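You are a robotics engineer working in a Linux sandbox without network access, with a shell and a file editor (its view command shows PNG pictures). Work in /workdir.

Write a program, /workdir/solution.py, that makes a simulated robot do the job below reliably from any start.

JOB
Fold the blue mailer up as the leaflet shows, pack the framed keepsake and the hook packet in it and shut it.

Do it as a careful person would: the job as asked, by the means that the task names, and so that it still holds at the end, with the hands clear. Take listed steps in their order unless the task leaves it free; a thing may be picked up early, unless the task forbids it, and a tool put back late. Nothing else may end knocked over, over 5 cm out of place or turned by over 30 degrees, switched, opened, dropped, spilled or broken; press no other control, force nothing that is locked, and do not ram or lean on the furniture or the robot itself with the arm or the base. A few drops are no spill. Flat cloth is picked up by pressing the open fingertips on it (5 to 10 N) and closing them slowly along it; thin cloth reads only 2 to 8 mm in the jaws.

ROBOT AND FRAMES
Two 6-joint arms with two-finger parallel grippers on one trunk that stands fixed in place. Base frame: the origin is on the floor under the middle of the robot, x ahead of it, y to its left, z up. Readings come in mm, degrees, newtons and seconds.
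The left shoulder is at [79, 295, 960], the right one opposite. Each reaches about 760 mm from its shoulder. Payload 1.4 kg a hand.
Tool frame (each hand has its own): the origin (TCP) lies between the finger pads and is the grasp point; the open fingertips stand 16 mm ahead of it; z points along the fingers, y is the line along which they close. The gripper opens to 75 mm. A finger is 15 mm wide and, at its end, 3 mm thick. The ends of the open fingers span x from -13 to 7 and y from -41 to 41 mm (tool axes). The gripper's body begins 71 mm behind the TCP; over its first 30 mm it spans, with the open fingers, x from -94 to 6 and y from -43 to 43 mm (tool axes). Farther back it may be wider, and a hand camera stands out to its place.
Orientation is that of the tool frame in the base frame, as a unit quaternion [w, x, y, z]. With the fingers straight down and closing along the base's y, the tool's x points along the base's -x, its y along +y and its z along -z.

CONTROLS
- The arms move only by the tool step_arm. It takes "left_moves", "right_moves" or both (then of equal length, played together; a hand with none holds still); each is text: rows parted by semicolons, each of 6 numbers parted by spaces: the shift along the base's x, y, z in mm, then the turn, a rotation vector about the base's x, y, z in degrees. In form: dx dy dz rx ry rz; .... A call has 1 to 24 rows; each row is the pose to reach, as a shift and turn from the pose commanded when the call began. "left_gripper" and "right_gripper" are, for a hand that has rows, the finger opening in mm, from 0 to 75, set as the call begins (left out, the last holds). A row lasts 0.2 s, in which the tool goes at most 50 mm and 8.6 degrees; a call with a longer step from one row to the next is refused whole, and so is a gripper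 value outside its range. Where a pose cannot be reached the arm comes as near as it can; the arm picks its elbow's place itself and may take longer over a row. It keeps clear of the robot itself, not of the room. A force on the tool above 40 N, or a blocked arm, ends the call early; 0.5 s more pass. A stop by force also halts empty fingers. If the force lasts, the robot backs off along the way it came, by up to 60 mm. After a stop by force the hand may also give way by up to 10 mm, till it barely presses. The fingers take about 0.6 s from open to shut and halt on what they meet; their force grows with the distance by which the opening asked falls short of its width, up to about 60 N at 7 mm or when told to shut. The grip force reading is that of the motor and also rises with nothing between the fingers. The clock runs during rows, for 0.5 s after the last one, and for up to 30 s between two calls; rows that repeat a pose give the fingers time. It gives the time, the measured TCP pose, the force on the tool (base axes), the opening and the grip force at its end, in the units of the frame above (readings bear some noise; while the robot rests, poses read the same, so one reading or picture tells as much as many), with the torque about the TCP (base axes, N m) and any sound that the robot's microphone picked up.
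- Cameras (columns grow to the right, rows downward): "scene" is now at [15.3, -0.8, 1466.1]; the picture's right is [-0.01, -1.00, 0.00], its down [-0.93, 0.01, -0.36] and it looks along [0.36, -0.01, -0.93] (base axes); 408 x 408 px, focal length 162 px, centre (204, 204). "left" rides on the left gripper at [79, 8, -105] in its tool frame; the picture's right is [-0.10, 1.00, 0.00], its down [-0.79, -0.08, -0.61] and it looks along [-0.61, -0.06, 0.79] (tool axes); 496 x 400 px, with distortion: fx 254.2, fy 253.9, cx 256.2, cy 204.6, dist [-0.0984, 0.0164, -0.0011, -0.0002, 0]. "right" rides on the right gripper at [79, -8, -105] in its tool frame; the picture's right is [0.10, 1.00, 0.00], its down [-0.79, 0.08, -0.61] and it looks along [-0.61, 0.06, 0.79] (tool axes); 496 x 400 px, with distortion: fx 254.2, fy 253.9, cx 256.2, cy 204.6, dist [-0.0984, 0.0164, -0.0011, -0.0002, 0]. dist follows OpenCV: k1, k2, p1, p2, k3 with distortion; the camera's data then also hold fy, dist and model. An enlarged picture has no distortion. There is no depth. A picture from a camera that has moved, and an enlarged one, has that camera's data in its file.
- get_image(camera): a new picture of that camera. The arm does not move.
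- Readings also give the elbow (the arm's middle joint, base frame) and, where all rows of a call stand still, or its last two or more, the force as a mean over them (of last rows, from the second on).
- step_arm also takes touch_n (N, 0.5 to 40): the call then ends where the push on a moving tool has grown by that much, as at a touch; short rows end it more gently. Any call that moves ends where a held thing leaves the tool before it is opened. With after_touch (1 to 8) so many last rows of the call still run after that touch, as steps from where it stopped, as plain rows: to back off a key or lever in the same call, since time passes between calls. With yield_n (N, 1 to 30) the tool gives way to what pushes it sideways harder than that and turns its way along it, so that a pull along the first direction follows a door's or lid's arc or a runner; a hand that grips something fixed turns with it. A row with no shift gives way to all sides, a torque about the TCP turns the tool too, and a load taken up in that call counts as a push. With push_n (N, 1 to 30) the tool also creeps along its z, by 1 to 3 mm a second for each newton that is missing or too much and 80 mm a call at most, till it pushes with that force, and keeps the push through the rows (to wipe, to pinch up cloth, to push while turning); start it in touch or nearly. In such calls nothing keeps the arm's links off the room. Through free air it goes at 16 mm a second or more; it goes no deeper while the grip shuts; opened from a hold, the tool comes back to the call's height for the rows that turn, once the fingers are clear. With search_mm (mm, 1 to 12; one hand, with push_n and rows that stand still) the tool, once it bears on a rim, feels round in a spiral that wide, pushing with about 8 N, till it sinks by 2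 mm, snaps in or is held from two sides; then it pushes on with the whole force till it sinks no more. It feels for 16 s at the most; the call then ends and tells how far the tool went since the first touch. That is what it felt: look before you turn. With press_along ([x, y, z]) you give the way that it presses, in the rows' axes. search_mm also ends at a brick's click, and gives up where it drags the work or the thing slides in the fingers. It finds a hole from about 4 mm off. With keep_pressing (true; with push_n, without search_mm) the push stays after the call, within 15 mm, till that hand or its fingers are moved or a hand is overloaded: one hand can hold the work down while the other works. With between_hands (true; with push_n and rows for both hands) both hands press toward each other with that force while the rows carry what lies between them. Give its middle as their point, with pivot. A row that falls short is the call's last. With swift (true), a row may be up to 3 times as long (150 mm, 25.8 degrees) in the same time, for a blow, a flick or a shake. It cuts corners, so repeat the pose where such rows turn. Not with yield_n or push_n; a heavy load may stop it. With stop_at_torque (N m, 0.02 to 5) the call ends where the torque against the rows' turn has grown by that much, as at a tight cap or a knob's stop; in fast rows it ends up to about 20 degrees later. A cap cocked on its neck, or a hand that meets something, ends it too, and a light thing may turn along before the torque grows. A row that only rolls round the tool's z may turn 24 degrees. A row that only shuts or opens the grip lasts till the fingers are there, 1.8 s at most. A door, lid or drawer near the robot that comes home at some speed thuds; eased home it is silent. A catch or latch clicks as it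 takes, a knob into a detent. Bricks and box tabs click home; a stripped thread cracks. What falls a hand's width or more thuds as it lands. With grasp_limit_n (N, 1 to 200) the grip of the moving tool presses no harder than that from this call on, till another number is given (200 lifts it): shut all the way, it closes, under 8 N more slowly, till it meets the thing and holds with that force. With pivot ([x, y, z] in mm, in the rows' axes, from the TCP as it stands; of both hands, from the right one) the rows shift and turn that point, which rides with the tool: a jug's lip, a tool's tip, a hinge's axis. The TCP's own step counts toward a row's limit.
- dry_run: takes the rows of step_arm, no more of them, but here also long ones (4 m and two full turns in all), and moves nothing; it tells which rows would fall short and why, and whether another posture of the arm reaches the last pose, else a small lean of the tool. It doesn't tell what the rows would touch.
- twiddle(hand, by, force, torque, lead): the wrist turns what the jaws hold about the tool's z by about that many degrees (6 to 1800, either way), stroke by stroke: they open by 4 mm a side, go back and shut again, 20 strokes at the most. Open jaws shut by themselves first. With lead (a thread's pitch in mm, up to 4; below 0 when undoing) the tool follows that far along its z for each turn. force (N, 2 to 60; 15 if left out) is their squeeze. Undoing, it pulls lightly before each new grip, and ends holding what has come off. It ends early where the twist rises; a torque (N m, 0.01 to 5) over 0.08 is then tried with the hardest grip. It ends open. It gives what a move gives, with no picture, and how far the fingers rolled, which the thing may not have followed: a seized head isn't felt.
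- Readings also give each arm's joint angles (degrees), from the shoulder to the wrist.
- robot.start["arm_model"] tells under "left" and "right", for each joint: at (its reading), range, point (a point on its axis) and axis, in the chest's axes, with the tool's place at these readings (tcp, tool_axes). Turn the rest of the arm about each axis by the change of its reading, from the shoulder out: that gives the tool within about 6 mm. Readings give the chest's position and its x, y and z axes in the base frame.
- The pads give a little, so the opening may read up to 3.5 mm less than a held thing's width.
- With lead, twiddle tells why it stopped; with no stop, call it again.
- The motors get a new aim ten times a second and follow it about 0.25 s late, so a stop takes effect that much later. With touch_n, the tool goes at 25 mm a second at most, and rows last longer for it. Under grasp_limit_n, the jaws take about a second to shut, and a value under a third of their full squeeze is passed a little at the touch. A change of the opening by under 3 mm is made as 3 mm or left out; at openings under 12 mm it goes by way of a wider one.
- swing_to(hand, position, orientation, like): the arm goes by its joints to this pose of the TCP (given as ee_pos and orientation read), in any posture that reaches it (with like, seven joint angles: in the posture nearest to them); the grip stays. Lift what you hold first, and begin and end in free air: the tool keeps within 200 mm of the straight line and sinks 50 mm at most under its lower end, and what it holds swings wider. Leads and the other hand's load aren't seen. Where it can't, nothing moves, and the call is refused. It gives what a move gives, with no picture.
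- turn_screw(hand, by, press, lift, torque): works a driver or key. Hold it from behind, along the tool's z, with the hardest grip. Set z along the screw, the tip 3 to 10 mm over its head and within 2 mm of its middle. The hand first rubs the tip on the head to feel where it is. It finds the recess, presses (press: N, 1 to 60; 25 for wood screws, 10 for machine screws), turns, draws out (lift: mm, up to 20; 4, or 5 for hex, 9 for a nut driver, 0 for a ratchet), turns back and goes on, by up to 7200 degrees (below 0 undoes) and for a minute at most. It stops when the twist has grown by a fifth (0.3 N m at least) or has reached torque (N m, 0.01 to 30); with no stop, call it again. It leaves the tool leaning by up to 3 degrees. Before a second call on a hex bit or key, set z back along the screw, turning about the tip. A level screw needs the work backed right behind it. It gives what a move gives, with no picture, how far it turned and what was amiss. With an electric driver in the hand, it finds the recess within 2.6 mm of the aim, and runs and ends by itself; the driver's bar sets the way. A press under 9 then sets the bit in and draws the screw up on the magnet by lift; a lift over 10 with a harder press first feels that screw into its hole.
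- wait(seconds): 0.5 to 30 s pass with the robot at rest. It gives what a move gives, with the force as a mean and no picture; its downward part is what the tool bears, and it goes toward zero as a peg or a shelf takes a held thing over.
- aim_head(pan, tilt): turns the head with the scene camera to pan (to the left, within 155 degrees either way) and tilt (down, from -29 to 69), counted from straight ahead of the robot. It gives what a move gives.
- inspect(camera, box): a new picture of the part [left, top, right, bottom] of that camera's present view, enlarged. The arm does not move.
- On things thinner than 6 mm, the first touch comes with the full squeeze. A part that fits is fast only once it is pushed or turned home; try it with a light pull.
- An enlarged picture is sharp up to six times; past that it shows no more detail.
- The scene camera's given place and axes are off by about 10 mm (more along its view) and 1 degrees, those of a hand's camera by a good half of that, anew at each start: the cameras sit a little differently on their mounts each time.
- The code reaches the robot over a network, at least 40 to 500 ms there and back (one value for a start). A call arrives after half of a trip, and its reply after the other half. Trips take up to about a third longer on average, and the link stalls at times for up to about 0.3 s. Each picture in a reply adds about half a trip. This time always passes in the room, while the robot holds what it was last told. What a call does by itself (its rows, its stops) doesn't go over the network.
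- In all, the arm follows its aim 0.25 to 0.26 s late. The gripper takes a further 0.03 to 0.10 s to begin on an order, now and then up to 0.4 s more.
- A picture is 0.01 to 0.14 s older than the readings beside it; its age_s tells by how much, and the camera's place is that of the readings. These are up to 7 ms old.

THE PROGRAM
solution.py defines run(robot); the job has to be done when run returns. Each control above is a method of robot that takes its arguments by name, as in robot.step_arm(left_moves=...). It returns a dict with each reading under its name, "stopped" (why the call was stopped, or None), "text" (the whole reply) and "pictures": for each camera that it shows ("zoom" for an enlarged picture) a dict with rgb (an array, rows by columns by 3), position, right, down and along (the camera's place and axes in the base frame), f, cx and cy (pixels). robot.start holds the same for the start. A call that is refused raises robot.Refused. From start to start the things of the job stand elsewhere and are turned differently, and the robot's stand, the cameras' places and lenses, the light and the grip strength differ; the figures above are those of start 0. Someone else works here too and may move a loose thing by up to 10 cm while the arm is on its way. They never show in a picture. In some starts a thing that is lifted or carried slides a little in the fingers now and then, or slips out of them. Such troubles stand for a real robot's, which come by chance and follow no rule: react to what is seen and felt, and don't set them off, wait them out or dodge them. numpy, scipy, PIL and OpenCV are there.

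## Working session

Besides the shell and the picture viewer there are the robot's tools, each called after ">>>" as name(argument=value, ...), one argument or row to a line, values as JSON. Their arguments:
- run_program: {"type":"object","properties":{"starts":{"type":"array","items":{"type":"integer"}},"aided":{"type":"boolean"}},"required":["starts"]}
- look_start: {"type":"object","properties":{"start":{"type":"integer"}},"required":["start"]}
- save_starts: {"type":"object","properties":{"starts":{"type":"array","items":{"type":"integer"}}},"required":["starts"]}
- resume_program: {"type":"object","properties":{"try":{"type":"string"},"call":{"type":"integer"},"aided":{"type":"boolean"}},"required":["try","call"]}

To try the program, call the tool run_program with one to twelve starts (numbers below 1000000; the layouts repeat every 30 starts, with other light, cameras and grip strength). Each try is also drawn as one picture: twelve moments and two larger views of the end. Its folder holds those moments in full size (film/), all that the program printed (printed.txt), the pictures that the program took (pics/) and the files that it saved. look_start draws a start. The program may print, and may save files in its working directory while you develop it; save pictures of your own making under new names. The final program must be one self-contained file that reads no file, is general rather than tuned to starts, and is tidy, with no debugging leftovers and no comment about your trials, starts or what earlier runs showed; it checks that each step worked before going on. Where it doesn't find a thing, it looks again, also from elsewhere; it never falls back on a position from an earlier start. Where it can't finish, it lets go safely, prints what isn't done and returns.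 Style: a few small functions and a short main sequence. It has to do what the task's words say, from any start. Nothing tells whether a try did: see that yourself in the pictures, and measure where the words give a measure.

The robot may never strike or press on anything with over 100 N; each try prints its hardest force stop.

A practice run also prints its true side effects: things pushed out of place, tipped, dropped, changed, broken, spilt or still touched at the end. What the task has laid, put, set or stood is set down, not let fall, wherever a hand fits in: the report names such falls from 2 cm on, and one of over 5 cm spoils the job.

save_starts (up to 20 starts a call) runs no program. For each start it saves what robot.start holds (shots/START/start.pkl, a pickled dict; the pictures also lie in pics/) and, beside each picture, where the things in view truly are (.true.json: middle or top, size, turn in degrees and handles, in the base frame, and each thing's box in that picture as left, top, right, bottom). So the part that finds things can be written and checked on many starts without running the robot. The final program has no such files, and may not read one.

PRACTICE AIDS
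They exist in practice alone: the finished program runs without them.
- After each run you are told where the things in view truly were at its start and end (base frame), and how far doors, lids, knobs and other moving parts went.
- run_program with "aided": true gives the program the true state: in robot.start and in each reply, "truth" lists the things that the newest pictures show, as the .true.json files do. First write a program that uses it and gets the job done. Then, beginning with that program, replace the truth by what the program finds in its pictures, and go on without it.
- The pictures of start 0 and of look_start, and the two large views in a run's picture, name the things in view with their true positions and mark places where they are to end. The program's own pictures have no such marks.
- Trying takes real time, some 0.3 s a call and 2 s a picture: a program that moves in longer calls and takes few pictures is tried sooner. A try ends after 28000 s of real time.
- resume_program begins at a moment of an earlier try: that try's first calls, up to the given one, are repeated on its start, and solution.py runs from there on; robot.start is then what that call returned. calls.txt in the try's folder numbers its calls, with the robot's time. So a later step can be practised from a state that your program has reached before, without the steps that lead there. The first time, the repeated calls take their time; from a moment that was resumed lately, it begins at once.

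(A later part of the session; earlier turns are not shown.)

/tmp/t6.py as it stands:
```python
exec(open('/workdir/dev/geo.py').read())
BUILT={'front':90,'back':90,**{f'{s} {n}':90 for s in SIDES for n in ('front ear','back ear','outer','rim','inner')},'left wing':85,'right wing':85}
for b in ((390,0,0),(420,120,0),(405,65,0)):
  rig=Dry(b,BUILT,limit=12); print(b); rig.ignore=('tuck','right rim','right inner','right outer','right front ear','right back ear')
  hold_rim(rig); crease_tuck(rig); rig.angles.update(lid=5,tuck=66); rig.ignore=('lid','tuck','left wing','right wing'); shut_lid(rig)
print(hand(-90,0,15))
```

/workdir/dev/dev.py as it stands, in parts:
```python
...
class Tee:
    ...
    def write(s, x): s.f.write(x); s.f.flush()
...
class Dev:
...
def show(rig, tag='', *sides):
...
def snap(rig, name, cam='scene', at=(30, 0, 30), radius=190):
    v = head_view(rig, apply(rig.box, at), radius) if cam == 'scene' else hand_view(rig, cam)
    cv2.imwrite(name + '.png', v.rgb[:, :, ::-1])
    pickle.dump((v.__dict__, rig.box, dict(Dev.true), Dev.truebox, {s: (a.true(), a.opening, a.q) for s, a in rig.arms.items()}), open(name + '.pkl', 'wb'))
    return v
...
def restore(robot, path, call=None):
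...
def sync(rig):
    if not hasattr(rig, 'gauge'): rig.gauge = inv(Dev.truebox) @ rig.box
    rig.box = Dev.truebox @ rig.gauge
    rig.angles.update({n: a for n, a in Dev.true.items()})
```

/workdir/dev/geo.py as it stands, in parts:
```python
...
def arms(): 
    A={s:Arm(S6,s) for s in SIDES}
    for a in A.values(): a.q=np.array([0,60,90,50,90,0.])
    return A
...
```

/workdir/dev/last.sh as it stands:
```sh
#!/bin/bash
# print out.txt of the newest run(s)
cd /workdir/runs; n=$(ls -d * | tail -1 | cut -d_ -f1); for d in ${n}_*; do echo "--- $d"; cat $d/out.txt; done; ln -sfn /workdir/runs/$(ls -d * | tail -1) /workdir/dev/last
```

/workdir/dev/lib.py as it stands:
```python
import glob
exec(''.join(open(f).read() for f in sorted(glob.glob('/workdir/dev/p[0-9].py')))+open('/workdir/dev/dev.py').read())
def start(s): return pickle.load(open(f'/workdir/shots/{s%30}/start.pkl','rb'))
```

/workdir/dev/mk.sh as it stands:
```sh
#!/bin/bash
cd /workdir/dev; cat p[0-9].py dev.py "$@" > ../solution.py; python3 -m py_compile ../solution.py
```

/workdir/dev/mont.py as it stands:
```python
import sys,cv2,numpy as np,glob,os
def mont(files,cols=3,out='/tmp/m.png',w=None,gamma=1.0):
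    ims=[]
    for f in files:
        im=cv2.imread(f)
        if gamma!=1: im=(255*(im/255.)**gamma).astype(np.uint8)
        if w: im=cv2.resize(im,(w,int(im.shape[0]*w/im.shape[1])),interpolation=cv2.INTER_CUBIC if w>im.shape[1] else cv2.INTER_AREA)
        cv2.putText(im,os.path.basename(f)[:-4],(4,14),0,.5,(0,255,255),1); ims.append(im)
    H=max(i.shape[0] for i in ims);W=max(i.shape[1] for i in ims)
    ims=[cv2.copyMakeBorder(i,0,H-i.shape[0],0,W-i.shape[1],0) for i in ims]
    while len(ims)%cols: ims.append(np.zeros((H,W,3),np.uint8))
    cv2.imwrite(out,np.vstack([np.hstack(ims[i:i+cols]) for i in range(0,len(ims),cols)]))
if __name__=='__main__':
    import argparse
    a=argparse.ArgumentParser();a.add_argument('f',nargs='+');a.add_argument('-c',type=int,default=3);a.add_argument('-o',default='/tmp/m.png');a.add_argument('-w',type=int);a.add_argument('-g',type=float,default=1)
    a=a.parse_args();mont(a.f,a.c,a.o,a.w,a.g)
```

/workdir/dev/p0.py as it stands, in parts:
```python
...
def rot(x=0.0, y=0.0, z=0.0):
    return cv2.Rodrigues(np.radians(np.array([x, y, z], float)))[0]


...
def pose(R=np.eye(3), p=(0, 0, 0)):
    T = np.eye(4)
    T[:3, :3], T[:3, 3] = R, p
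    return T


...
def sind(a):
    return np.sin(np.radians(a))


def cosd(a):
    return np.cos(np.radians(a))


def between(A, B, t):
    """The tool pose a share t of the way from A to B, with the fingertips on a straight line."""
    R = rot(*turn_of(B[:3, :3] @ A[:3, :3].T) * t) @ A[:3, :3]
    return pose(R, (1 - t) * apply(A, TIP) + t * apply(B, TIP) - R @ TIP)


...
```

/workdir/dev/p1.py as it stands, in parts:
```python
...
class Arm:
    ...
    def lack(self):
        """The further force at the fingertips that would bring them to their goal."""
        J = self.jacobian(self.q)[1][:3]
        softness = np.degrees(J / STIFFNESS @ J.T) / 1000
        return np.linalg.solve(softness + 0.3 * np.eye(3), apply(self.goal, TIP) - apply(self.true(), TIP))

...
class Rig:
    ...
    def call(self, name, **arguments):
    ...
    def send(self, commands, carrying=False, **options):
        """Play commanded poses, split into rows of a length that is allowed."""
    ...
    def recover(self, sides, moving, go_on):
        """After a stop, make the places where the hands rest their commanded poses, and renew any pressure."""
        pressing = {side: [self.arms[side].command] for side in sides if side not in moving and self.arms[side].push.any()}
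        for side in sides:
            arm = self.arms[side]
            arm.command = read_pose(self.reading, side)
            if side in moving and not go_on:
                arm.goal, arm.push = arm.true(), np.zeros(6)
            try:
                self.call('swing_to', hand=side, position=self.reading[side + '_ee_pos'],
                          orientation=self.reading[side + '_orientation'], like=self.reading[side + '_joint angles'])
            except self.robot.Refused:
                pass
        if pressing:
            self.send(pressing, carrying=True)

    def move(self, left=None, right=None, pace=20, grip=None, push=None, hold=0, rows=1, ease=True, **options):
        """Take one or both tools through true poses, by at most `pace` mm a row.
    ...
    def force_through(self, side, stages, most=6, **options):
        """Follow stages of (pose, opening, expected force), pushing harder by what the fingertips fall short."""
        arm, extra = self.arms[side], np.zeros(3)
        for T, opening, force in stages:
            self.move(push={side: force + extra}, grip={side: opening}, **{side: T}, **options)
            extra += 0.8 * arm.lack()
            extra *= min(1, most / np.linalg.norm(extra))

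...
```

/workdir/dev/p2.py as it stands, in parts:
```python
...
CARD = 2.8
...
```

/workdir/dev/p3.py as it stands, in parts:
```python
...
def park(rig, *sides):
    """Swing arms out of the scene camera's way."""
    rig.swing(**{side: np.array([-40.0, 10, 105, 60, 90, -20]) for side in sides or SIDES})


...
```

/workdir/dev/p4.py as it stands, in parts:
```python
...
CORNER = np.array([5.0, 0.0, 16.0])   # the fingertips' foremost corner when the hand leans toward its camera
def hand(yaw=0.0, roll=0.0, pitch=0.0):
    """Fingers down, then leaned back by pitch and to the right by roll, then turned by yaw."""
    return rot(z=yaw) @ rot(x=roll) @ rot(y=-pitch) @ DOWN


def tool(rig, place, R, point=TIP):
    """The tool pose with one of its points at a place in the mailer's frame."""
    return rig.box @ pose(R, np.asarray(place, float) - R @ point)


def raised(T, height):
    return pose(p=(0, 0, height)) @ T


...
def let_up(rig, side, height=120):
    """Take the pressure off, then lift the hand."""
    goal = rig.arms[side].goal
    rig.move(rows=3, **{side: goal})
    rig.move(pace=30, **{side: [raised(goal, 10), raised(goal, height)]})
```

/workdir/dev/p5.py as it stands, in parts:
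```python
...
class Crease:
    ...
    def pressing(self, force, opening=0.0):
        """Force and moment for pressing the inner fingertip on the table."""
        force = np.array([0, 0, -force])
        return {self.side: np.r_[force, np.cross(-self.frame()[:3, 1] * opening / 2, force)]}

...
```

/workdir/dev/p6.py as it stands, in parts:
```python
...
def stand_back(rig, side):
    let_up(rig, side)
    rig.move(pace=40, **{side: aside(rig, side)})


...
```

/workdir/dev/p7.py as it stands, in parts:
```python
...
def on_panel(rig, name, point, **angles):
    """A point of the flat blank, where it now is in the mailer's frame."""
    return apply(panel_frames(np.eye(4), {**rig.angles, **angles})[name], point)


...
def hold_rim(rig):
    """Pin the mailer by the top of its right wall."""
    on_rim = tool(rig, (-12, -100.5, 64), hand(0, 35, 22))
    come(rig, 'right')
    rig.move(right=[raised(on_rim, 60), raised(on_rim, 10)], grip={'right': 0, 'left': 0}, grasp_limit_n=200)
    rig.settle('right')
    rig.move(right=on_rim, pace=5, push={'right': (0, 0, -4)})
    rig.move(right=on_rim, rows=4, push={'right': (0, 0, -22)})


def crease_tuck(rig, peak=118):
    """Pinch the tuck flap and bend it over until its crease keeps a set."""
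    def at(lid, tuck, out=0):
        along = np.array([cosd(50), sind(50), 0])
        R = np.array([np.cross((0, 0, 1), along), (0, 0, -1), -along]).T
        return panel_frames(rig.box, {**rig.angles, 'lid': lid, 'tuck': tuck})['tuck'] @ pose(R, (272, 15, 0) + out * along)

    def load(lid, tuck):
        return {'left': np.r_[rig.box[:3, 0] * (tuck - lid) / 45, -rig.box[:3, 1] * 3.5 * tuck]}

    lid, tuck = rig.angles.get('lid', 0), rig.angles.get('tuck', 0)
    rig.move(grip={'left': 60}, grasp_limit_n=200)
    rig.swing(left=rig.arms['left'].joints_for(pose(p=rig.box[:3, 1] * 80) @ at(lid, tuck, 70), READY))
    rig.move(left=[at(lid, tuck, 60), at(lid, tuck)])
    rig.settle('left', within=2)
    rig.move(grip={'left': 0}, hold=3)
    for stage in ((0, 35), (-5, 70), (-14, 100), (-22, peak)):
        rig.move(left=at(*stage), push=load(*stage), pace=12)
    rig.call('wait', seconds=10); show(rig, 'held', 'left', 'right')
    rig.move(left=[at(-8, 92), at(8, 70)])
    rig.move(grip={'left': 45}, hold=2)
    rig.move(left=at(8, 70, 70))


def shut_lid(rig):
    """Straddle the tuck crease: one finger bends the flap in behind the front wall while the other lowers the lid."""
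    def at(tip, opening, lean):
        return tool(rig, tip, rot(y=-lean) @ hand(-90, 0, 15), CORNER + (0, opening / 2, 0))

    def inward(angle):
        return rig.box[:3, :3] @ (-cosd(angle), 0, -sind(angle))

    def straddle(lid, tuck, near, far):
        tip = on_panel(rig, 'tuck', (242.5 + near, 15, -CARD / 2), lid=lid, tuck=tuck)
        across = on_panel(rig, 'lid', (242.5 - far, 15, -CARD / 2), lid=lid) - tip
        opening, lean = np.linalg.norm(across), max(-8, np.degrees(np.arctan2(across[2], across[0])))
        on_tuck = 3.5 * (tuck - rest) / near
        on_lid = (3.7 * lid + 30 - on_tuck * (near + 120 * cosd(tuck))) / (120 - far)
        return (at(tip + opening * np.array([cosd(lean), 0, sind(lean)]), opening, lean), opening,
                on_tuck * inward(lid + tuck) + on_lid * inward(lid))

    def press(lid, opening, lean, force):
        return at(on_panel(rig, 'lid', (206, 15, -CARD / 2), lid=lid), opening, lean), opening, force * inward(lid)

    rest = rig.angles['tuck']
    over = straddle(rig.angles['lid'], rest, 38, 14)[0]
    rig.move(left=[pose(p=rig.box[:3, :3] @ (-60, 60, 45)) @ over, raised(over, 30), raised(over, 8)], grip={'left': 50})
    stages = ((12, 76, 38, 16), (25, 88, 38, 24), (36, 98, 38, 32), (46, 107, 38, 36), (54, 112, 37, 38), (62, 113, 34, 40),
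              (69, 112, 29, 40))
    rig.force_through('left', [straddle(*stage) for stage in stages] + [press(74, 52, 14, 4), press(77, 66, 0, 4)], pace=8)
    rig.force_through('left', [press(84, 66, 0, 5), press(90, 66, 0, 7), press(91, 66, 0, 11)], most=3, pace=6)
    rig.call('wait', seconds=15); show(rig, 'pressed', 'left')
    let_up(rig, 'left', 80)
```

```bash
cd /workdir/dev; python3 - <<'E'
exec(open('/workdir/dev/lib.py').read())
for run,a,b in (('036_start6',388,407),('034_start6',403,408)):
  for l in pickle.load(open(f'/workdir/runs/{run}/log.pkl','rb')):
    if a<=l[0]<=b:
        kw={k:(v if not k.endswith('moves') else '%d rows last %s'%(v.count(';')+1,np.round(np.array(v.split(';')[-1].split(),float)))) for k,v in l[2].items() if k in ('left_moves','right_moves','hand','left_gripper')}
        r=l[3]; m=[t for t in r.get('truth',[]) if t['name']=='blue mailer']
        print(l[0],l[1],kw,'t%.1f'%r['t'],'R',np.round(r['right_ee_pos']),np.round(r['right_ft_force']),'L',np.round(r['left_ee_pos']),r['left_finger_force'],m and (m[0]['centre'],m[0]['yaw'],m[0]['tilt']),(r['stopped'] or '')[:40])
  print()
E
```

```text
388 step_arm {'left_gripper': np.float64(47.549280999072984), 'left_moves': '8 rows last [-20.  -0. -29.  -0.  -0.  -0.]'} t812.8 R [381. -48. 803.] [-1. -0. 23.] L [414.  82. 919.] 1.2 ([410.0, 69.0, 741.0], -93.0, 0) 
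389 step_arm {'left_gripper': np.float64(48.25027583853002), 'left_moves': '9 rows last [-18.   5. -27.   1.  -8.   0.]'} t815.2 R [381. -48. 803.] [-2. -2. 22.] L [394.  83. 895.] 2.4 ([410.0, 69.0, 741.0], -93.0, 0) 
390 step_arm {'left_gripper': np.float64(46.29560949373761), 'left_moves': '10 rows last [-15.   2. -21.  -0. -10.  -0.]'} t817.2 R [386. -43. 812.] [ 0. -1.  4.] L [381.  84. 874.] 2.0 ([410.0, 69.0, 741.0], -93.0, 0) stopped in row 5 (left hand): the held t
391 swing_to {'hand': 'left'} t818.0 R [386. -42. 812.] [ 0. -1.  4.] L [381.  84. 874.] 2.4 ([410.0, 69.0, 741.0], -93.0, 0) 
392 swing_to {'hand': 'right'} t818.8 R [386. -42. 813.] [-1. -1.  2.] L [381.  84. 874.] 1.8 ([410.0, 69.0, 741.0], -93.0, 0) 
393 step_arm {'right_moves': '4 rows last [-84. -75. -85. -21.  17.  -1.]'} t820.2 R [381. -48. 805.] [-2. -0. 22.] L [381.  84. 874.] 2.8 ([410.0, 69.0, 741.0], -93.0, 0) 
394 step_arm {'left_gripper': np.float64(46.29560949373761), 'left_moves': '5 rows last [ -5.  -0. -10.  -0.  -4.   0.]'} t821.7 R [382. -49. 805.] [-0. -1. 22.] L [376.  84. 867.] 2.4 ([410.0, 69.0, 741.0], -93.0, 0) 
395 step_arm {'left_gripper': np.float64(44.268536531261894), 'left_moves': '8 rows last [-1. -1. -7. -1. -9.  0.]'} t823.0 R [387. -43. 812.] [-0.  0.  3.] L [374.  84. 863.] 3.5 ([410.0, 69.0, 741.0], -93.0, 0) stopped in row 2 (left hand): the held t
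396 swing_to {'hand': 'left'} t823.8 R [387. -43. 812.] [ 1. -0.  3.] L [374.  84. 863.] 3.6 ([410.0, 69.0, 741.0], -93.0, 0) 
397 swing_to {'hand': 'right'} t824.5 R [387. -42. 813.] [-1. -0.  1.] L [374.  84. 863.] 3.7 ([410.0, 69.0, 741.0], -93.0, 0) 
398 step_arm {'right_moves': '4 rows last [-84. -74. -85. -21.  17.  -1.]'} t825.9 R [380. -50. 801.] [-2. -2. 23.] L [374.  84. 863.] 3.4 ([410.0, 69.0, 741.0], -93.0, 0) 
399 step_arm {'left_gripper': np.float64(44.268536531261894), 'left_moves': '6 rows last [ 0. -1. -6. -0. -7.  1.]'} t827.6 R [380. -50. 800.] [-3. -2. 23.] L [369.  84. 854.] 2.7 ([410.0, 69.0, 741.0], -93.0, 0) 
400 step_arm {'left_gripper': np.float64(43.467132435533394), 'left_moves': '5 rows last [ 3. -2. -5. -1. -5.  0.]'} t828.9 R [386. -45. 810.] [-1. -2.  4.] L [367.  84. 851.] 1.6 ([410.0, 69.0, 741.0], -93.0, 0) stopped in row 2 (left hand): the held t
401 swing_to {'hand': 'left'} t829.6 R [386. -44. 810.] [ 0. -2.  4.] L [367.  85. 851.] 1.8 ([410.0, 69.0, 741.0], -93.0, 0) 
402 swing_to {'hand': 'right'} t830.4 R [386. -44. 811.] [-1. -2.  2.] L [367.  85. 851.] 1.7 ([410.0, 69.0, 741.0], -93.0, 0) 
403 step_arm {'right_moves': '4 rows last [-83. -73. -83. -20.  17.  -1.]'} t832.2 R [343. -83. 752.] [-1. -2.  2.] L [367.  85. 851.] 2.5 ([411.0, 69.0, 741.0], -93.0, 0) stopped in row 4 (right hand): the force
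404 swing_to {'hand': 'left'} t832.9 R [343. -83. 752.] [-0. -2.  3.] L [367.  85. 851.] 2.6 ([411.0, 69.0, 741.0], -93.0, 0) 
405 swing_to {'hand': 'right'} t833.7 R [343. -83. 752.] [-0. -2.  2.] L [367.  85. 851.] 2.3 ([411.0, 69.0, 741.0], -93.0, 0) 
406 step_arm {'left_moves': '1 rows last [ 0. -0.  0. -0. -0.  0.]'} t834.5 R [343. -83. 752.] [ 0. -1.  3.] L [367.  85. 851.] 2.7 ([411.0, 69.0, 741.0], -93.0, 0) 
407 step_arm {'left_gripper': np.float64(43.467132435533394), 'left_moves': '3 rows last [10. -4.  1. -1. -5.  1.]'} t835.6 R [343. -83. 752.] [-1. -2.  2.] L [376.  81. 852.] 0.3 ([430.0, 66.0, 741.0], -93.0, 0) 

403 step_arm {'left_moves': '3 rows last [ 16. -15.  26.  -4.  -4.  -0.]'} t837.6 R [379. -46. 803.] [-1. -2. 24.] L [404.  76. 842.] 7.2 ([408.0, 70.0, 741.0], -93.0, 0) 
404 step_arm {'left_moves': '4 rows last [10. -4. 99. -2. -3. -1.]'} t839.0 R [379. -48. 799.] [ 0. -0. 20.] L [368.  81. 898.] 3.0 ([349.0, 81.0, 768.0], -64.0, 15) 
405 step_arm {'right_moves': '6 rows last [101.  78.  99.  20. -21.   0.]'} t839.9 R [341. -80. 754.] [ 0. -0.  2.] L [358.  86. 901.] 2.1 ([341.0, 74.0, 755.0], -76.0, 8) stopped in row 2 (right hand): the force
406 swing_to {'hand': 'left'} t840.6 R [341. -81. 753.] [ 0. -0.  0.] L [359.  86. 901.] 2.7 ([345.0, 65.0, 748.0], -80.0, 4) 
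407 swing_to {'hand': 'right'} t841.4 R [342. -81. 754.] [ 1. -1. -0.] L [359.  86. 901.] 0.8 ([347.0, 58.0, 741.0], -83.0, 0) 
408 step_arm {'right_moves': '8 rows last [ 46.  36. 191.  10. -11.   2.]'} t843.6 R [394. -44. 940.] [-0.  0. -2.] L [359.  86. 901.] 0.6 ([350.0, 61.0, 741.0], -82.0, 0) 
```

```bash
cd /workdir/dev; python3 - <<'E'
def rep(a,b):
    global s
    assert s.count(a)==1,(s.count(a),a); s=s.replace(a,b)
s=open('p1.py').read()
rep("""        pressing = {side: [self.arms[side].command] for side in sides if side not in moving and self.arms[side].push.any()}
""","""        pressing = {side: self.arms[side].command for side in sides if side not in moving and self.arms[side].push.any()}
""")
rep("""            self.send(pressing, carrying=True)
""","""            self.send({side: [between(self.arms[side].command, T, t) for t in np.linspace(0.1, 1, 10)]
                       for side, T in pressing.items()}, carrying=True)
""")
rep("for T, opening, force in stages:\n            self.move(push={side: force + extra}, grip={side: opening}, **{side: T}, **options)",
    "for T, force in stages:\n            self.move(push={side: force + extra}, **{side: T}, **options)")
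rep("stages of (pose, opening, expected force)","stages of (pose, expected force)")
rep("extra += 0.8 * arm.lack()","extra += 0.6 * arm.lack()")
open('p1.py','w').write(s)
s=open('p7.py').read()
rep("rig.move(right=on_rim, rows=4, push={'right': (0, 0, -22)})","rig.move(right=on_rim, push={'right': (0, 0, -9)})")
rep("(-12, -100.5, 64), hand(0, 35, 22))","(-12, -100, 64), hand(0, 30, 22))")
rep("def crease_tuck(rig, peak=118):","def crease_tuck(rig, peak=110):")
rep("(-14, 100), (-22, peak))","(-14, 96), (-21, peak))")
rep("rig.box[:3, 0] * (tuck - lid) / 45,","rig.box[:3, :3] @ ((tuck - lid) / 38, 0, -3),")
s=s[:s.index('def shut_lid(')]+'''def tuck_in(rig):
    """With one finger on the tuck flap, bend it in behind the front wall and draw the lid down until it is caught."""
    def inward(angle):
        return rig.box[:3, :3] @ (-cosd(angle), 0, -sind(angle))

    def at(lid, tuck, off=0):
        tip = on_panel(rig, 'tuck', (242.5 + reach, 0, -CARD / 2 - off), lid=lid, tuck=tuck)
        return tool(rig, tip, rot(y=-np.interp(lid + tuck, [90, 175], [0, 20])) @ hand(-90, 0, 15), CORNER - (0, 37.5, 0))

    def load(lid, tuck):
        bend = 3.5 * (tuck - rest) / reach
        draw = (1.4 * lid + 60 - bend * (reach + 120 * cosd(tuck))) / (120 * sind(tuck))
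        return bend * inward(lid + tuck) + draw * inward(lid + tuck - 90)

    lid, rest, reach = rig.angles['lid'], rig.angles['tuck'], 32
    over = at(lid, rest, 8)
    rig.move(left=[pose(p=rig.box[:3, :3] @ (-60, 60, 45)) @ over, raised(over, 25), over], grip={'left': 75})
    stages = ((14, 72), (26, 85), (36, 98), (44, 109), (50, 116), (56, 118), (63, 116), (69, 112), (74, 107))
    rig.force_through('left', [(at(*stage), load(*stage)) for stage in stages], pace=8)
    rig.call('wait', seconds=5); show(rig, 'held', 'left', 'right')
    rig.move(left=[at(73, 100, 8), raised(at(73, 100, 10), 55)])


def press_lid(rig):
    def at(lid, off=0):
        tip = on_panel(rig, 'lid', (222, 0, -CARD / 2 - off), lid=lid)
        return tool(rig, tip, rot(y=-20) @ hand(-90, 0, 15), CORNER)

    rig.move(left=[at(65, 15), at(75)], grip={'left': 0})
    rig.force_through('left', [(at(lid), np.array([0, 0, -force])) for lid, force in ((83, 3), (90, 6), (92, 10))], most=3, pace=6)
    rig.call('wait', seconds=15); show(rig, 'pressed', 'left')
    let_up(rig, 'left', 80)
'''
open('p7.py','w').write(s)
E
cat > e24.py <<'E'
def main(robot):
    rig=restore(robot,'032_start6',361); sync(rig); Dev.shown=dict(Dev.true)
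    hold_rim(rig); Dev.trace=('left',); crease_tuck(rig); rig.call('wait',seconds=1); snap(rig,'s0',at=(30,0,90)); sync(rig); print('checkpoint',Dev.n, rig.angles['lid'], rig.angles['tuck'])
    tuck_in(rig); print('checkpoint',Dev.n); press_lid(rig); Dev.trace=(); stand_back(rig,'right'); park(rig); rig.call('wait',seconds=20); snap(rig,'s3'); show(rig)
E
sed -i 's/shut_lid(rig)/tuck_in(rig); press_lid(rig)/' /tmp/t6.py; python3 /tmp/t6.py | grep -v crease_tuck| head -12; ./mk.sh e24.py
```

```text
(390, 0, 0)
  hold_rim:2  r.tip-rw 10 
  tuck_in:16 miss 0mm 5deg  [ 37  54  28  85  78 -51]
  force_through:21  l.body-T 8 
  force_through:22  l.body-T 1 
  force_through:23  l.body-T -3 
  force_through:24  l.body-T 5 
  force_through:25  l.tip-F 3, l.body-T 12 
  tuck_in:26  l.tip-F 8 
  force_through:29  l.body-other 10 
  force_through:30  l.body-other 9 
  let_up:31  l.body-other 9 
```

>>> resume_program(
  try="032_start6",
  call=361,
  aided=true,
)

```text
start 6: the program ran to its end; ended at 888 s after 49 calls; force stops 0; side effects: mailer lid is still touched; mailer flap is still touched; mailer left side is still touched; picture: runs/037_start6/film.png
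truly, at the start (base frame, mm): blue mailer middle [372.0, 51.0, 741.0], turned -91.0 degrees; framed keepsake middle [372.0, -333.0, 754.0], turned 138.0 degrees; blue mailer inside top [376.0, 51.0, 743.0], turned -91.0 degrees; hook packet middle [447.0, -260.0, 754.0], turned 129.0 degrees; goods board middle [404.0, -302.0, 743.0], turned 134.0 degrees; blue mailer right inner wall middle [369.0, -150.0, 741.0], turned to 0.0 degrees (shut 90.0, open 0.0); blue mailer front wall middle [280.0, 52.0, 741.0], turned to 0.0 degrees (shut 90.0, open 0.0); blue mailer right wall top middle [370.0, -117.0, 741.0], turned to 0.0 degrees (shut 90.0, open 0.0); blue mailer left front ear middle [283.0, 179.0, 741.0], turned to -0.0 degrees (shut 90.0, open 0.0); blue mailer right outer wall middle [370.0, -83.0, 741.0], turned to 0.0 degrees (shut 90.0, open 0.0); blue mailer right front ear middle [280.0, -75.0, 741.0], turned to -0.0 degrees (shut 90.0, open 0.0); blue mailer left outer wall middle [373.0, 185.0, 741.0], turned to 0.0 degrees (shut 90.0, open 0.0); blue mailer right back ear middle [461.0, -78.0, 741.0], turned to 0.0 degrees (shut 90.0, open 0.0); blue mailer left wall top middle [374.0, 219.0, 741.0], turned to 0.0 degrees (shut 90.0, open 0.0); blue mailer back wall middle [464.0, 50.0, 741.0], turned to -0.0 degrees (shut 90.0, open 0.0); blue mailer left inner wall middle [374.0, 252.0, 741.0], turned to 0.0 degrees (shut 90.0, open 0.0)
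truly, at the end (base frame, mm): blue mailer middle [272.0, 426.0, 787.0], turned 19.0 degrees; framed keepsake middle [244.0, 435.0, 796.0], turned -158.0 degrees; blue mailer inside top [271.0, 431.0, 787.0], turned 19.0 degrees; hook packet middle [319.0, 470.0, 775.0], turned -65.0 degrees; blue mailer tuck flap middle [283.0, 496.0, 939.0], turned to 90.0 degrees (shut 90.0, open 0.0); blue mailer lid middle [264.0, 513.0, 879.0], turned to 16.4 degrees (shut 90.0, open 0.0); blue mailer right lid wing middle [358.0, 522.0, 862.0], turned to 85.4 degrees (shut 90.0, open 0.0); blue mailer left lid wing middle [184.0, 462.0, 902.0], turned to 83.9 degrees (shut 90.0, open 0.0); blue mailer back wall middle [251.0, 492.0, 793.0], turned to 89.9 degrees (shut 90.0, open 0.0); blue mailer left wall top middle [184.0, 420.0, 864.0], turned to 81.4 degrees (shut 90.0, open 0.0); blue mailer front wall middle [297.0, 386.0, 836.0], turned to 89.5 degrees (shut 90.0, open 0.0); blue mailer right inner wall middle [364.0, 470.0, 796.0], turned to 98.6 degrees (shut 90.0, open 0.0); blue mailer left outer wall middle [178.0, 406.0, 837.0], turned to 89.6 degrees (shut 90.0, open 0.0); goods board middle [404.0, -302.0, 743.0], turned 134.0 degrees
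truly, parts that move: blue mailer right inner wall turns from 90 (shut) to 0 (open) degrees: 0 at the start, 0 to 98.7 on the way, 98.6 at the end; blue mailer front wall turns from 90 (shut) to 0 (open) degrees: 0 at the start, 0 to 89.5 on the way, 89.5 at the end; blue mailer right wall top turns from 90 (shut) to 0 (open) degrees: 0 at the start, 0 to 80.7 on the way, 80.7 at the end; blue mailer left front ear turns from 90 (shut) to 0 (open) degrees: -0 at the start, -0 to -0 on the way, -0 at the end; blue mailer right outer wall turns from 90 (shut) to 0 (open) degrees: 0 at the start, 0 to 90.4 on the way, 89.6 at the end; blue mailer right front ear turns from 90 (shut) to 0 (open) degrees: -0 at the start, -0 to -0 on the way, -0 at the end; blue mailer left outer wall turns from 90 (shut) to 0 (open) degrees: 0 at the start, 0 to 89.6 on the way, 89.6 at the end; blue mailer right back ear turns from 90 (shut) to 0 (open) degrees: 0 at the start, 0 to 0 on the way, 0 at the end
```

```bash
cd /workdir/dev; ./last.sh
```

```text
--- 037_start6
#370 . |  | l [-151.   424.9  169.3] e[1.2 1.3 0.1] F[5 4 1] o60
#372 . |  | l [ 63.6   3.1 202.7] e[-0.6  1.   0.3] F[1 1 3] o60
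#374 . |  | l [ 63.8   2.9 203. ] e[-0.4  0.8  0.6] F[-6  1  0] o2
#375 . | L=1 T=32 | l [ 46.6   3.7 198.3] e[-3.7  1.6 -0.5] F[4 2 3] o2 p[ 1  0 -3]
#376 . | B=88 L=-3 T=69 | l [ 53.3   3.9 188.7] e[-0.9  1.8 -1.7] F[-1  3  6] o2 p[ 2  0 -3]
#377 . | B=87 L=-10 T=94 | l [ 72.1   5.2 181.4] e[ 1.1  3.1 -0.2] F[-6  2  6] o2 p[ 3  0 -3]
#378 . | d(2 1 -1) tilt 1 z 2 B=85 L=-13 T=104 | l [ 86.1   2.4 178. ] e[1.2 0.3 3.2] F[-6  0  5] o2 p[ 3  0 -3]
#379 held | d(4 2 -1) tilt 1 z 3  | l [ 86.2   2.4 178.3] e[1.4 0.3 3.5] F[-5  1  5] o2 p[ 3  0 -3] | r [ -13.5 -101.7   64.8] e[-1.5 -1.7  0.8] F[-5 -5 13] o0 p[ 0  0 -9]
#380 . | d(1 3 1) B=91 L=5 T=72 | l [ 27.    4.6 185.9] e[1.4 2.5 0.5] F[3 1 1] o2
#381 . | d(1 3 1) L=1 T=62 | l [ 25.    2.9 184.8] e[-0.6  0.8 -0.6] F[ 3  0 -4] o44
#382 . | d(1 3 1)  | l [-18.1  56.2 195.2] e[0.3 0.5 0.4] F[ 3 -2 -6] o44
checkpoint 384 1.4 61.6
#386 . |  | l [ 64.3  -3.3 200.9] e[-4.7  2.5 -5.5] F[-5  4 -1] o74
#387 . | L=11 T=77 | l [ 38.8  -3.5 183.8] e[3.1 2.3 0.6] F[10 -4  5] o74 p[ 0  0 -1]
#388 . | L=23 T=89 | l [ 16.9  -3.3 165.1] e[3.4 2.5 1.4] F[ 7 -3  5] o74 p[ 1  0 -2]
#389 . | L=36 T=98 lw=87 rw=88 | l [  1.4  -2.7 144.4] e[-0.2  3.1 -0.8] F[ 5 -3  5] o75 p[ 2 -1 -3]
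#390 . | L=44 T=106 | l [ -5.2  -2.3 128.8] e[-1.7  3.5 -1.8] F[ 3 -1  3] o75 p[ 3 -1 -4]
#391 . | L=50 T=113 | l [ -6.3  -2.2 118.8] e[-0.5  3.6 -1.6] F[ 1 -1  3] o75 p[ 5 -1 -4]
#392 . | d(3 0 -1) T=119 | l [ -3.   -4.2 112.1] e[6.3 1.5 1.6] F[ 2 -2  2] o75 p[ 5 -1 -3]
#393 . | d(3 0 -1) T=122 | l [ -2.7  -8.3 104.1] e[11.1 -2.5  6.4] F[-2  2  4] o75 p[ 5 -2 -2]
#394 . | d(3 0 -1) L=27 T=70 lw=84 rw=86 | l [  3.2 -16.4  98. ] e[ 20.8 -10.6  11.9] F[0 2 3] o75 p[ 3 -2 -2]
#395 . | d(3 0 -1) L=33 lw=86 rw=87 | l [ -1.3 -16.8  91.2] e[ 19.6 -11.   15.1] F[2 0 5] o75 p[ 0 -1  0]
#396 held | d(3 0 -1)  | l [ -2.1 -16.6  90.5] e[ 18.8 -10.8  14.4] F[2 1 3] o75 p[ 0 -1  0] | r [ -14.7 -102.2   64.9] e[-0.1  0.6  0.9] F[-3 -3 12] o0 p[ 0  0 -9]
#397 . | d(-13 5 7) L=29 rw=86 | l [-34.   -5.9 133.2] e[ 0.5 -0.1 -1.1] F[ 0 -1 -4] o74
checkpoint 397
#398 . | d(-12 4 7) B=84 T=88 lw=84 | l [ -5.2  -7.5 133.9] e[30.8 -1.7 44.3] F[-7  7 19] o55
#399 . | d(-1 -1 6) L=36 T=84 | l [ -5.5 -12.3 123.4] e[33.1 -6.5 47.4] F[-9  8 22] o55 p[ 0  0 -3]
#400 . | d(11 -6 5) L=40 lw=86 rw=87 | l [  2.  -16.3 117.1] e[ 41.4 -10.6  53.2] F[-11   7  30] o55 p[ 0 -1 -9]
#401 . | d(11 -6 5) tilt 1 z 1  | l [ -1.4 -15.2 112.5] e[37.9 -9.4 52.2] F[-15  12  33] o55 p[  0  -1 -13]
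#402 pressed | d(13 -7 5) T=83 | l [ -0.5 -15.9 112.4] e[ 38.9 -10.1  52. ] F[-14  10  31] o55 p[  0  -1 -13]
#403 . | d(13 -7 5)  | l [  3.9 -17.1 117.7] e[ 43.3 -11.3  57.3] F[-13   9  20] o55
#404 . | d(-13 9 7) tilt 2 z 5 B=91 L=23 lw=84 rw=86 | l [-16.6  -9.  143.2] e[22.7 -3.2  2.8] F[ 4 -2 -8] o55
#410  | d(-140 350 111) tilt 24 z 46 F=90 B=90 L=16 T=90 lfe=90? lbe=90? lo=90 lr=81 li=98 lw=84 rfe=90? rbe=90? ro=90? rr=81 ri=99? rw=85
real 267 s
```

```bash
cd /workdir/dev; python3 - <<'E'
s=open('p7.py').read()
s=s[:s.index('def tuck_in(')]+'''def shut_lid(rig):
    """Straddle the tuck crease: one finger bends the flap in behind the front wall while the other lowers the lid."""
    def inward(angle):
        return rig.box[:3, :3] @ (-cosd(angle), 0, -sind(angle))

    def at(tip, lean, finger):
        return tool(rig, tip, rot(y=-lean) @ hand(-90, 0, 15), CORNER + (0, finger, 0))

    def straddle(lid, tuck, near=32):
        tip = on_panel(rig, 'tuck', (242.5 + near, 5, -CARD / 2), lid=lid, tuck=tuck)
        far = -(near + 1) * cosd(tuck) + np.sqrt(wide ** 2 - ((near + 1) * sind(tuck)) ** 2) - 2
        across = on_panel(rig, 'lid', (242.5 - far, 5, -CARD / 2), lid=lid) - tip
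        lean = np.degrees(np.arctan2(across[2], across[0]))
        on_tuck, moment = 3.5 * (tuck - rest) / near, 1.4 * lid + 70
        moment -= on_tuck * (near + 120 * cosd(tuck))
        lower = inward(lid) / (120 - far) if lean > -8 else inward(lid + tuck - 90) / (120 * sind(tuck))
        return at(tip, max(lean, -5), -wide / 2), on_tuck * inward(lid + tuck) + moment * lower

    def press(lid, far, lean, force):
        return at(on_panel(rig, 'lid', (242.5 - far, 5, -CARD / 2), lid=lid), lean, 37.5), force * inward(lid)

    rest, wide = rig.angles['tuck'], 56
    over = raised(straddle(rig.angles['lid'], rest)[0], 10)
    rig.move(left=[pose(p=rig.box[:3, :3] @ (-60, 60, 45)) @ over, raised(over, 20), over], grip={'left': wide})
    stages = ((14, 72), (26, 85), (36, 98), (44, 109), (50, 115), (56, 116), (62, 116), (68, 113, 30), (73, 108, 27))
    rig.force_through('left', [straddle(*stage) for stage in stages], pace=8)
    T, force = press(76, 52, 4, 3)
    rig.move(left=T, grip={'left': 75}, push={'left': force}, pace=8)
    rig.force_through('left', [press(83, 45, 0, 4), press(90, 40, 0, 6), press(92, 38, -2, 10)], most=3, pace=6)
    rig.call('wait', seconds=15); show(rig, 'pressed', 'left')
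    let_up(rig, 'left', 80)
'''
open('p7.py','w').write(s)
E
cat > e24.py <<'E'
def main(robot):
    rig=restore(robot,'037_start6',384); sync(rig); Dev.shown=dict(Dev.true); Dev.trace=('left',)
    shut_lid(rig); Dev.trace=(); stand_back(rig,'right'); park(rig); rig.call('wait',seconds=20); snap(rig,'s3'); show(rig)
E
sed -i 's/tuck_in(rig); press_lid(rig)/shut_lid(rig)/' /tmp/t6.py; python3 /tmp/t6.py | grep -v crease_tuck| head -14; ./mk.sh e24.py
```

```text
(390, 0, 0)
  hold_rim:2  r.tip-rw 10 
  shut_lid:16 miss 0mm 7deg  [ 37  51  33  85  75 -51]
  force_through:20  l.body-T 1 
  force_through:21  l.body-T -26 
  force_through:22  l.body-T -26 
  force_through:23  l.body-T -27 
  force_through:24  l.body-T -12 
  force_through:25  l.body-T 2, l.tip-F 8 
  shut_lid:26  l.body-T 6, l.tip-F 8 
  force_through:27  l.body-T 6 
  force_through:28  l.body-T 8 
  force_through:29  l.body-T 9 
  let_up:30  l.body-T 9 
```

>>> resume_program(
  try="037_start6",
  call=384,
  aided=true,
)

```text
start 6: the program ran to its end; ended at 882 s after 24 calls; force stops 0; side effects: none; picture: runs/038_start6/film.png
truly, at the start (base frame, mm): blue mailer middle [372.0, 51.0, 741.0], turned -91.0 degrees; framed keepsake middle [372.0, -333.0, 754.0], turned 138.0 degrees; blue mailer inside top [376.0, 51.0, 743.0], turned -91.0 degrees; hook packet middle [447.0, -260.0, 754.0], turned 129.0 degrees; goods board middle [404.0, -302.0, 743.0], turned 134.0 degrees; blue mailer right inner wall middle [369.0, -150.0, 741.0], turned to 0.0 degrees (shut 90.0, open 0.0); blue mailer front wall middle [280.0, 52.0, 741.0], turned to 0.0 degrees (shut 90.0, open 0.0); blue mailer right wall top middle [370.0, -117.0, 741.0], turned to 0.0 degrees (shut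 90.0, open 0.0); blue mailer left front ear middle [283.0, 179.0, 741.0], turned to -0.0 degrees (shut 90.0, open 0.0); blue mailer right outer wall middle [370.0, -83.0, 741.0], turned to 0.0 degrees (shut 90.0, open 0.0); blue mailer right front ear middle [280.0, -75.0, 741.0], turned to -0.0 degrees (shut 90.0, open 0.0); blue mailer left outer wall middle [373.0, 185.0, 741.0], turned to 0.0 degrees (shut 90.0, open 0.0); blue mailer right back ear middle [461.0, -78.0, 741.0], turned to 0.0 degrees (shut 90.0, open 0.0); blue mailer left wall top middle [374.0, 219.0, 741.0], turned to 0.0 degrees (shut 90.0, open 0.0); blue mailer back wall middle [464.0, 50.0, 741.0], turned to -0.0 degrees (shut 90.0, open 0.0); blue mailer left inner wall middle [374.0, 252.0, 741.0], turned to 0.0 degrees (shut 90.0, open 0.0)
truly, at the end (base frame, mm): blue mailer middle [407.0, 68.0, 741.0], turned -92.0 degrees; goods board middle [404.0, -302.0, 743.0], turned 134.0 degrees; blue mailer left wall top middle [410.0, 168.0, 803.0], turned to 81.4 degrees (shut 90.0, open 0.0); blue mailer left lid wing middle [407.0, 160.0, 818.0], turned to 88.1 degrees (shut 90.0, open 0.0); blue mailer left outer wall middle [411.0, 171.0, 772.0], turned to 89.6 degrees (shut 90.0, open 0.0); blue mailer tuck flap middle [344.0, 70.0, 858.0], turned to 58.7 degrees (shut 90.0, open 0.0)
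truly, parts that move: blue mailer right inner wall turns from 90 (shut) to 0 (open) degrees: 0 at the start, 0 to 98.7 on the way, 98.6 at the end; blue mailer front wall turns from 90 (shut) to 0 (open) degrees: 0 at the start, 0 to 90.9 on the way, 90.8 at the end; blue mailer right wall top turns from 90 (shut) to 0 (open) degrees: 0 at the start, 0 to 80.6 on the way, 80.6 at the end; blue mailer left front ear turns from 90 (shut) to 0 (open) degrees: -0 at the start, -0 to -0 on the way, -0 at the end; blue mailer right outer wall turns from 90 (shut) to 0 (open) degrees: 0 at the start, 0 to 90.4 on the way, 89.6 at the end; blue mailer right front ear turns from 90 (shut) to 0 (open) degrees: -0 at the start, -0 to -0 on the way, -0 at the end; blue mailer left outer wall turns from 90 (shut) to 0 (open) degrees: 0 at the start, 0 to 89.6 on the way, 89.6 at the end; blue mailer right back ear turns from 90 (shut) to 0 (open) degrees: 0 at the start, 0 to 0 on the way, 0 at the end
```

```bash
cd /workdir/dev; ./last.sh
```

```text
--- 038_start6
#386 . |  | l [ 52.7   2.3 204.7] e[-3.3  3.1 -2.1] F[0 0 2] o56
#387 . | L=10 T=79 | l [ 26.6   1.2 180.6] e[ 0.4  2.  -0.1] F[ 9 -3  4] o56 p[ 0  0 -1]
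#388 . | L=22 T=92 | l [  7.4   1.4 158.7] e[3.1 2.2 0.6] F[ 8 -3  4] o56 p[ 1  0 -2]
#389 . | L=32 T=102 lw=86 rw=87 | l [ -4.5   1.6 136.1] e[2.4 2.4 0. ] F[ 7 -4  4] o56 p[ 2  0 -3]
#390 . | L=39 T=109 | l [ -8.8   1.7 121.7] e[2.5 2.5 3.2] F[ 4 -1  4] o56 p[ 3 -1 -4]
#391 . | L=46 T=115 lw=88 rw=89 | l [-12.    0.9 107.4] e[1.6 1.7 0.7] F[ 1  1 10] o56 p[ 2 -1 -6]
#392 . | L=52 | l [-15.3   1.6 101.1] e[1.9 2.4 3. ] F[ 3 -1  7] o56 p[ 3 -1 -6]
#393 . | L=58 | l [-18.8   1.5  92.5] e[1.6 2.3 2.8] F[ 2 -1  7] o56 p[ 3 -2 -6]
#394 . | L=63 | l [-20.4   1.4  85.5] e[4.  2.2 3.1] F[ 1 -1  7] o56 p[ 4 -2 -6]
#395 . | L=67 | l [-21.5   1.1  80.7] e[6.7 1.9 4. ] F[1 0 6] o56 p[ 4 -3 -7]
#396 . | L=63 T=97 | l [-27.   -0.3  82. ] e[15.8  0.5  3.8] F[-3  3  4] o75 p[-1  0 -3]
#397 . | L=72 T=85 | l [-30.6  -0.3  76.2] e[20.6  0.5  2.8] F[-2  1  4] o75 p[ 0  0 -4]
#398 . | L=84 T=65 | l [-38.3  -0.9  66.5] e[18.6 -0.1  2.3] F[ 7 -1  3] o75 p[-2  0 -5]
#399 . | L=85 T=59 | l [-39.2  -0.1  64.5] e[19.5  0.7  1.9] F[0 2 9] o75 p[-2  0 -9]
#400 pressed |  | l [-39.4  -0.1  64. ] e[19.3  0.7  1.4] F[-1  2  9] o75 p[-2  0 -9]
#401 . |  | l [-45.1  -2.4  68.6] e[13.7 -1.7  5.9] F[ 6 -3  0] o75
#402 . | L=55 | l [-57.8   1.  142.5] e[ 1.   1.8 -0.2] F[ 0  0 -4] o75
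#408  | F=91? B=91? L=55? T=59 lfe=90? lbe=90? lo=90 lr=81 li=98 lw=88 rfe=90? rbe=90? ro=90? rr=81? ri=99? rw=88?
real 114 s
```

```bash
cd /workdir/dev; python3 - <<'E'
def rep(a,b):
    global s
    assert s.count(a)==1,(s.count(a),a); s=s.replace(a,b)
s=open('p7.py').read()
rep("def straddle(lid, tuck, near=32):","def straddle(lid, tuck, near=29):")
rep("1.4 * lid + 70","2.2 * lid + 60")
a=s.index("    def press(lid, far, lean, force):")
s=s[:a]+'''    def press(lid, opening, lean, force):
        return at(on_panel(rig, 'lid', (186, 5, -CARD / 2), lid=lid), lean, opening / 2), force * inward(lid)

    rest, wide = rig.angles['tuck'], 56
    over = raised(straddle(rig.angles['lid'], rest)[0], 10)
    rig.move(left=[pose(p=rig.box[:3, :3] @ (-60, 60, 45)) @ over, raised(over, 20), over], grip={'left': wide})
    stages = ((14, 72), (26, 85), (36, 98), (44, 109), (51, 114), (58, 115), (64, 114), (70, 111), (75, 108), (76, 107))
    rig.force_through('left', [straddle(*stage) for stage in stages], pace=8)
    for lid, opening, lean in ((78, 63, 10), (82, 75, 2)):
        T, force = press(lid, opening, lean, 6)
        rig.move(left=T, grip={'left': opening}, push={'left': force}, pace=8)
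    rig.force_through('left', [press(88, 75, 0, 7), press(92, 75, -2, 10), press(94, 75, -2, 14)], most=3, pace=6)
    rig.call('wait', seconds=15); show(rig, 'pressed', 'left')
    let_up(rig, 'left', 80)
'''
open('p7.py','w').write(s)
s=open('p1.py').read()
rep("extra += 0.6 * arm.lack()","extra += 0.6 * arm.lack() * (1, 0.3, 1)")
open('p1.py','w').write(s)
E
./mk.sh e24.py
```

```text
(no output)
```

>>> resume_program(
  try="037_start6",
  call=384,
  aided=true,
)

```text
start 6: the program ran to its end; ended at 886 s after 26 calls; force stops 0; side effects: none; picture: runs/039_start6/film.png
truly, at the start (base frame, mm): blue mailer middle [372.0, 51.0, 741.0], turned -91.0 degrees; framed keepsake middle [372.0, -333.0, 754.0], turned 138.0 degrees; blue mailer inside top [376.0, 51.0, 743.0], turned -91.0 degrees; hook packet middle [447.0, -260.0, 754.0], turned 129.0 degrees; goods board middle [404.0, -302.0, 743.0], turned 134.0 degrees; blue mailer right inner wall middle [369.0, -150.0, 741.0], turned to 0.0 degrees (shut 90.0, open 0.0); blue mailer front wall middle [280.0, 52.0, 741.0], turned to 0.0 degrees (shut 90.0, open 0.0); blue mailer right wall top middle [370.0, -117.0, 741.0], turned to 0.0 degrees (shut 90.0, open 0.0); blue mailer left front ear middle [283.0, 179.0, 741.0], turned to -0.0 degrees (shut 90.0, open 0.0); blue mailer right outer wall middle [370.0, -83.0, 741.0], turned to 0.0 degrees (shut 90.0, open 0.0); blue mailer right front ear middle [280.0, -75.0, 741.0], turned to -0.0 degrees (shut 90.0, open 0.0); blue mailer left outer wall middle [373.0, 185.0, 741.0], turned to 0.0 degrees (shut 90.0, open 0.0); blue mailer right back ear middle [461.0, -78.0, 741.0], turned to 0.0 degrees (shut 90.0, open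 0.0); blue mailer left wall top middle [374.0, 219.0, 741.0], turned to 0.0 degrees (shut 90.0, open 0.0); blue mailer back wall middle [464.0, 50.0, 741.0], turned to -0.0 degrees (shut 90.0, open 0.0); blue mailer left inner wall middle [374.0, 252.0, 741.0], turned to 0.0 degrees (shut 90.0, open 0.0)
truly, at the end (base frame, mm): blue mailer middle [408.0, 67.0, 741.0], turned -92.0 degrees; framed keepsake middle [417.0, 96.0, 751.0], turned 91.0 degrees; blue mailer inside top [412.0, 67.0, 743.0], turned -92.0 degrees; hook packet middle [403.0, 25.0, 751.0], turned 179.0 degrees; goods board middle [404.0, -302.0, 743.0], turned 134.0 degrees; blue mailer left wall top middle [412.0, 167.0, 803.0], turned to 81.4 degrees (shut 90.0, open 0.0); blue mailer left outer wall middle [413.0, 171.0, 772.0], turned to 89.6 degrees (shut 90.0, open 0.0); blue mailer left inner wall middle [412.0, 164.0, 774.0], turned to 97.9 degrees (shut 90.0, open 0.0); blue mailer left lid wing middle [413.0, 160.0, 778.0], turned to 89.0 degrees (shut 90.0, open 0.0)
truly, parts that move: blue mailer right inner wall turns from 90 (shut) to 0 (open) degrees: 0 at the start, 0 to 98.7 on the way, 98.6 at the end; blue mailer front wall turns from 90 (shut) to 0 (open) degrees: 0 at the start, 0 to 89.5 on the way, 89.4 at the end; blue mailer right wall top turns from 90 (shut) to 0 (open) degrees: 0 at the start, 0 to 80.6 on the way, 80.6 at the end; blue mailer left front ear turns from 90 (shut) to 0 (open) degrees: -0 at the start, -0 to -0 on the way, -0 at the end; blue mailer right outer wall turns from 90 (shut) to 0 (open) degrees: 0 at the start, 0 to 90.4 on the way, 89.6 at the end; blue mailer right front ear turns from 90 (shut) to 0 (open) degrees: -0 at the start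, -0 to 90 on the way, 89.5 at the end; blue mailer left outer wall turns from 90 (shut) to 0 (open) degrees: 0 at the start, 0 to 89.6 on the way, 89.6 at the end; blue mailer right back ear turns from 90 (shut) to 0 (open) degrees: 0 at the start, 0 to 90 on the way, 90 at the end
```

```bash
cd /workdir/dev; ./last.sh
```

```text
--- 039_start6
#386 . |  | l [ 55.2   2.8 202.3] e[-3.4  3.6 -3.2] F[-3  2  0] o56
#387 . | L=9 T=80 | l [ 30.4   0.5 181. ] e[1.3 1.3 0.5] F[10 -4  5] o56 p[ 0  0 -1]
#388 . | L=21 T=92 | l [  9.6   0.9 159.3] e[2.5 1.7 0.2] F[ 8 -3  4] o56 p[ 1  0 -3]
#389 . | L=32 T=102 lw=86 rw=87 | l [ -3.    1.3 138.1] e[ 1.7  2.  -0.1] F[ 6 -2  4] o56 p[ 2  0 -4]
#390 . | L=41 T=110 lw=87 | l [ -8.5   1.9 119.4] e[ 1.4  2.7 -1.9] F[ 5 -3  4] o56 p[ 4  0 -4]
#391 . | L=46 rw=89 | l [-13.5   1.3 110.2] e[0.6 2.1 2.3] F[ 4 -1  6] o56 p[ 2  0 -5]
#392 . | L=51 | l [-16.3   2.4 103.2] e[2.2 3.2 6.3] F[ 2 -1  9] o56 p[ 3  0 -6]
#393 . | L=62 | l [-21.2   3.3  90.7] e[1.  4.1 2. ] F[ 1 -1  8] o56 p[ 3 -1 -7]
#394 . | L=71 T=108 | l [-24.2   3.6  79.1] e[ 1.9  4.4 -1. ] F[ 1 -2  6] o56 p[ 4 -1 -7]
#395 . | L=76 | l [-26.4   2.2  70.9] e[ 2.5  3.  -1.7] F[ 3 -3  3] o56 p[ 4 -1 -6]
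#396 . |  | l [-27.1   1.6  69. ] e[ 2.5  2.4 -2.1] F[ 3 -2  2] o56 p[ 3 -1 -5]
#397 . | L=81 T=97 lw=89 | l [-33.3   1.4  66.7] e[-0.6  2.2 -5.5] F[-3  1  4] o63 p[-1  0 -6]
#398 . | L=85 T=94 | l [-39.8   2.4  66.6] e[-0.1  3.2 -5.4] F[-5  2  5] o75 p[-1  0 -6]
#399 . | L=91 T=89 | l [-39.6   2.2  61.1] e[ 0.8  3.  -5.6] F[-5  2  3] o75 p[ 0  0 -7]
#400 . |  | l [-39.1   2.   62.1] e[ 1.2  2.8 -1.5] F[-6  1  9] o75 p[ 0  0 -9]
#401 . |  | l [-38.5   1.7  61.2] e[ 1.6  2.5 -0.1] F[-4  1 14] o75 p[  0   0 -12]
#402 pressed |  | l [-38.2   1.7  61.1] e[ 2.   2.5 -0.2] F[-6  2 14] o75 p[  0   0 -12]
#403 . |  | l [-37.7   1.   62.6] e[2.5 1.8 1.3] F[-1  1  7] o75
#404 . |  | l [-40.8  -0.4 139.4] e[-0.6  0.4 -2. ] F[ 0 -1 -3] o75
#410  | F=89? B=91? L=92? T=88? lfe=90? lbe=90? lo=90 lr=81 li=98 lw=89 rfe=90? rbe=90? ro=90? rr=81? ri=99? rw=89?
real 113 s
```

```bash
cd /workdir/dev; python3 mont.py last/s3.png ../runs/038_start6/s3.png ../runs/037_start6/s0.png ../runs/032_start6/s1.png -c 4 -w 400 -g 0.6; grep -n click last/calls.txt | head; python3 - <<'E'
import pickle
for l in pickle.load(open('/workdir/dev/last/log.pkl','rb')):
    if 'click' in l[3]['text'] or 'sound' in l[3]['text']: print(l[0], [x for x in l[3]['text'].split('\n') if 'click' in x or 'sound' in x])
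E
```

```text
(no output)
```

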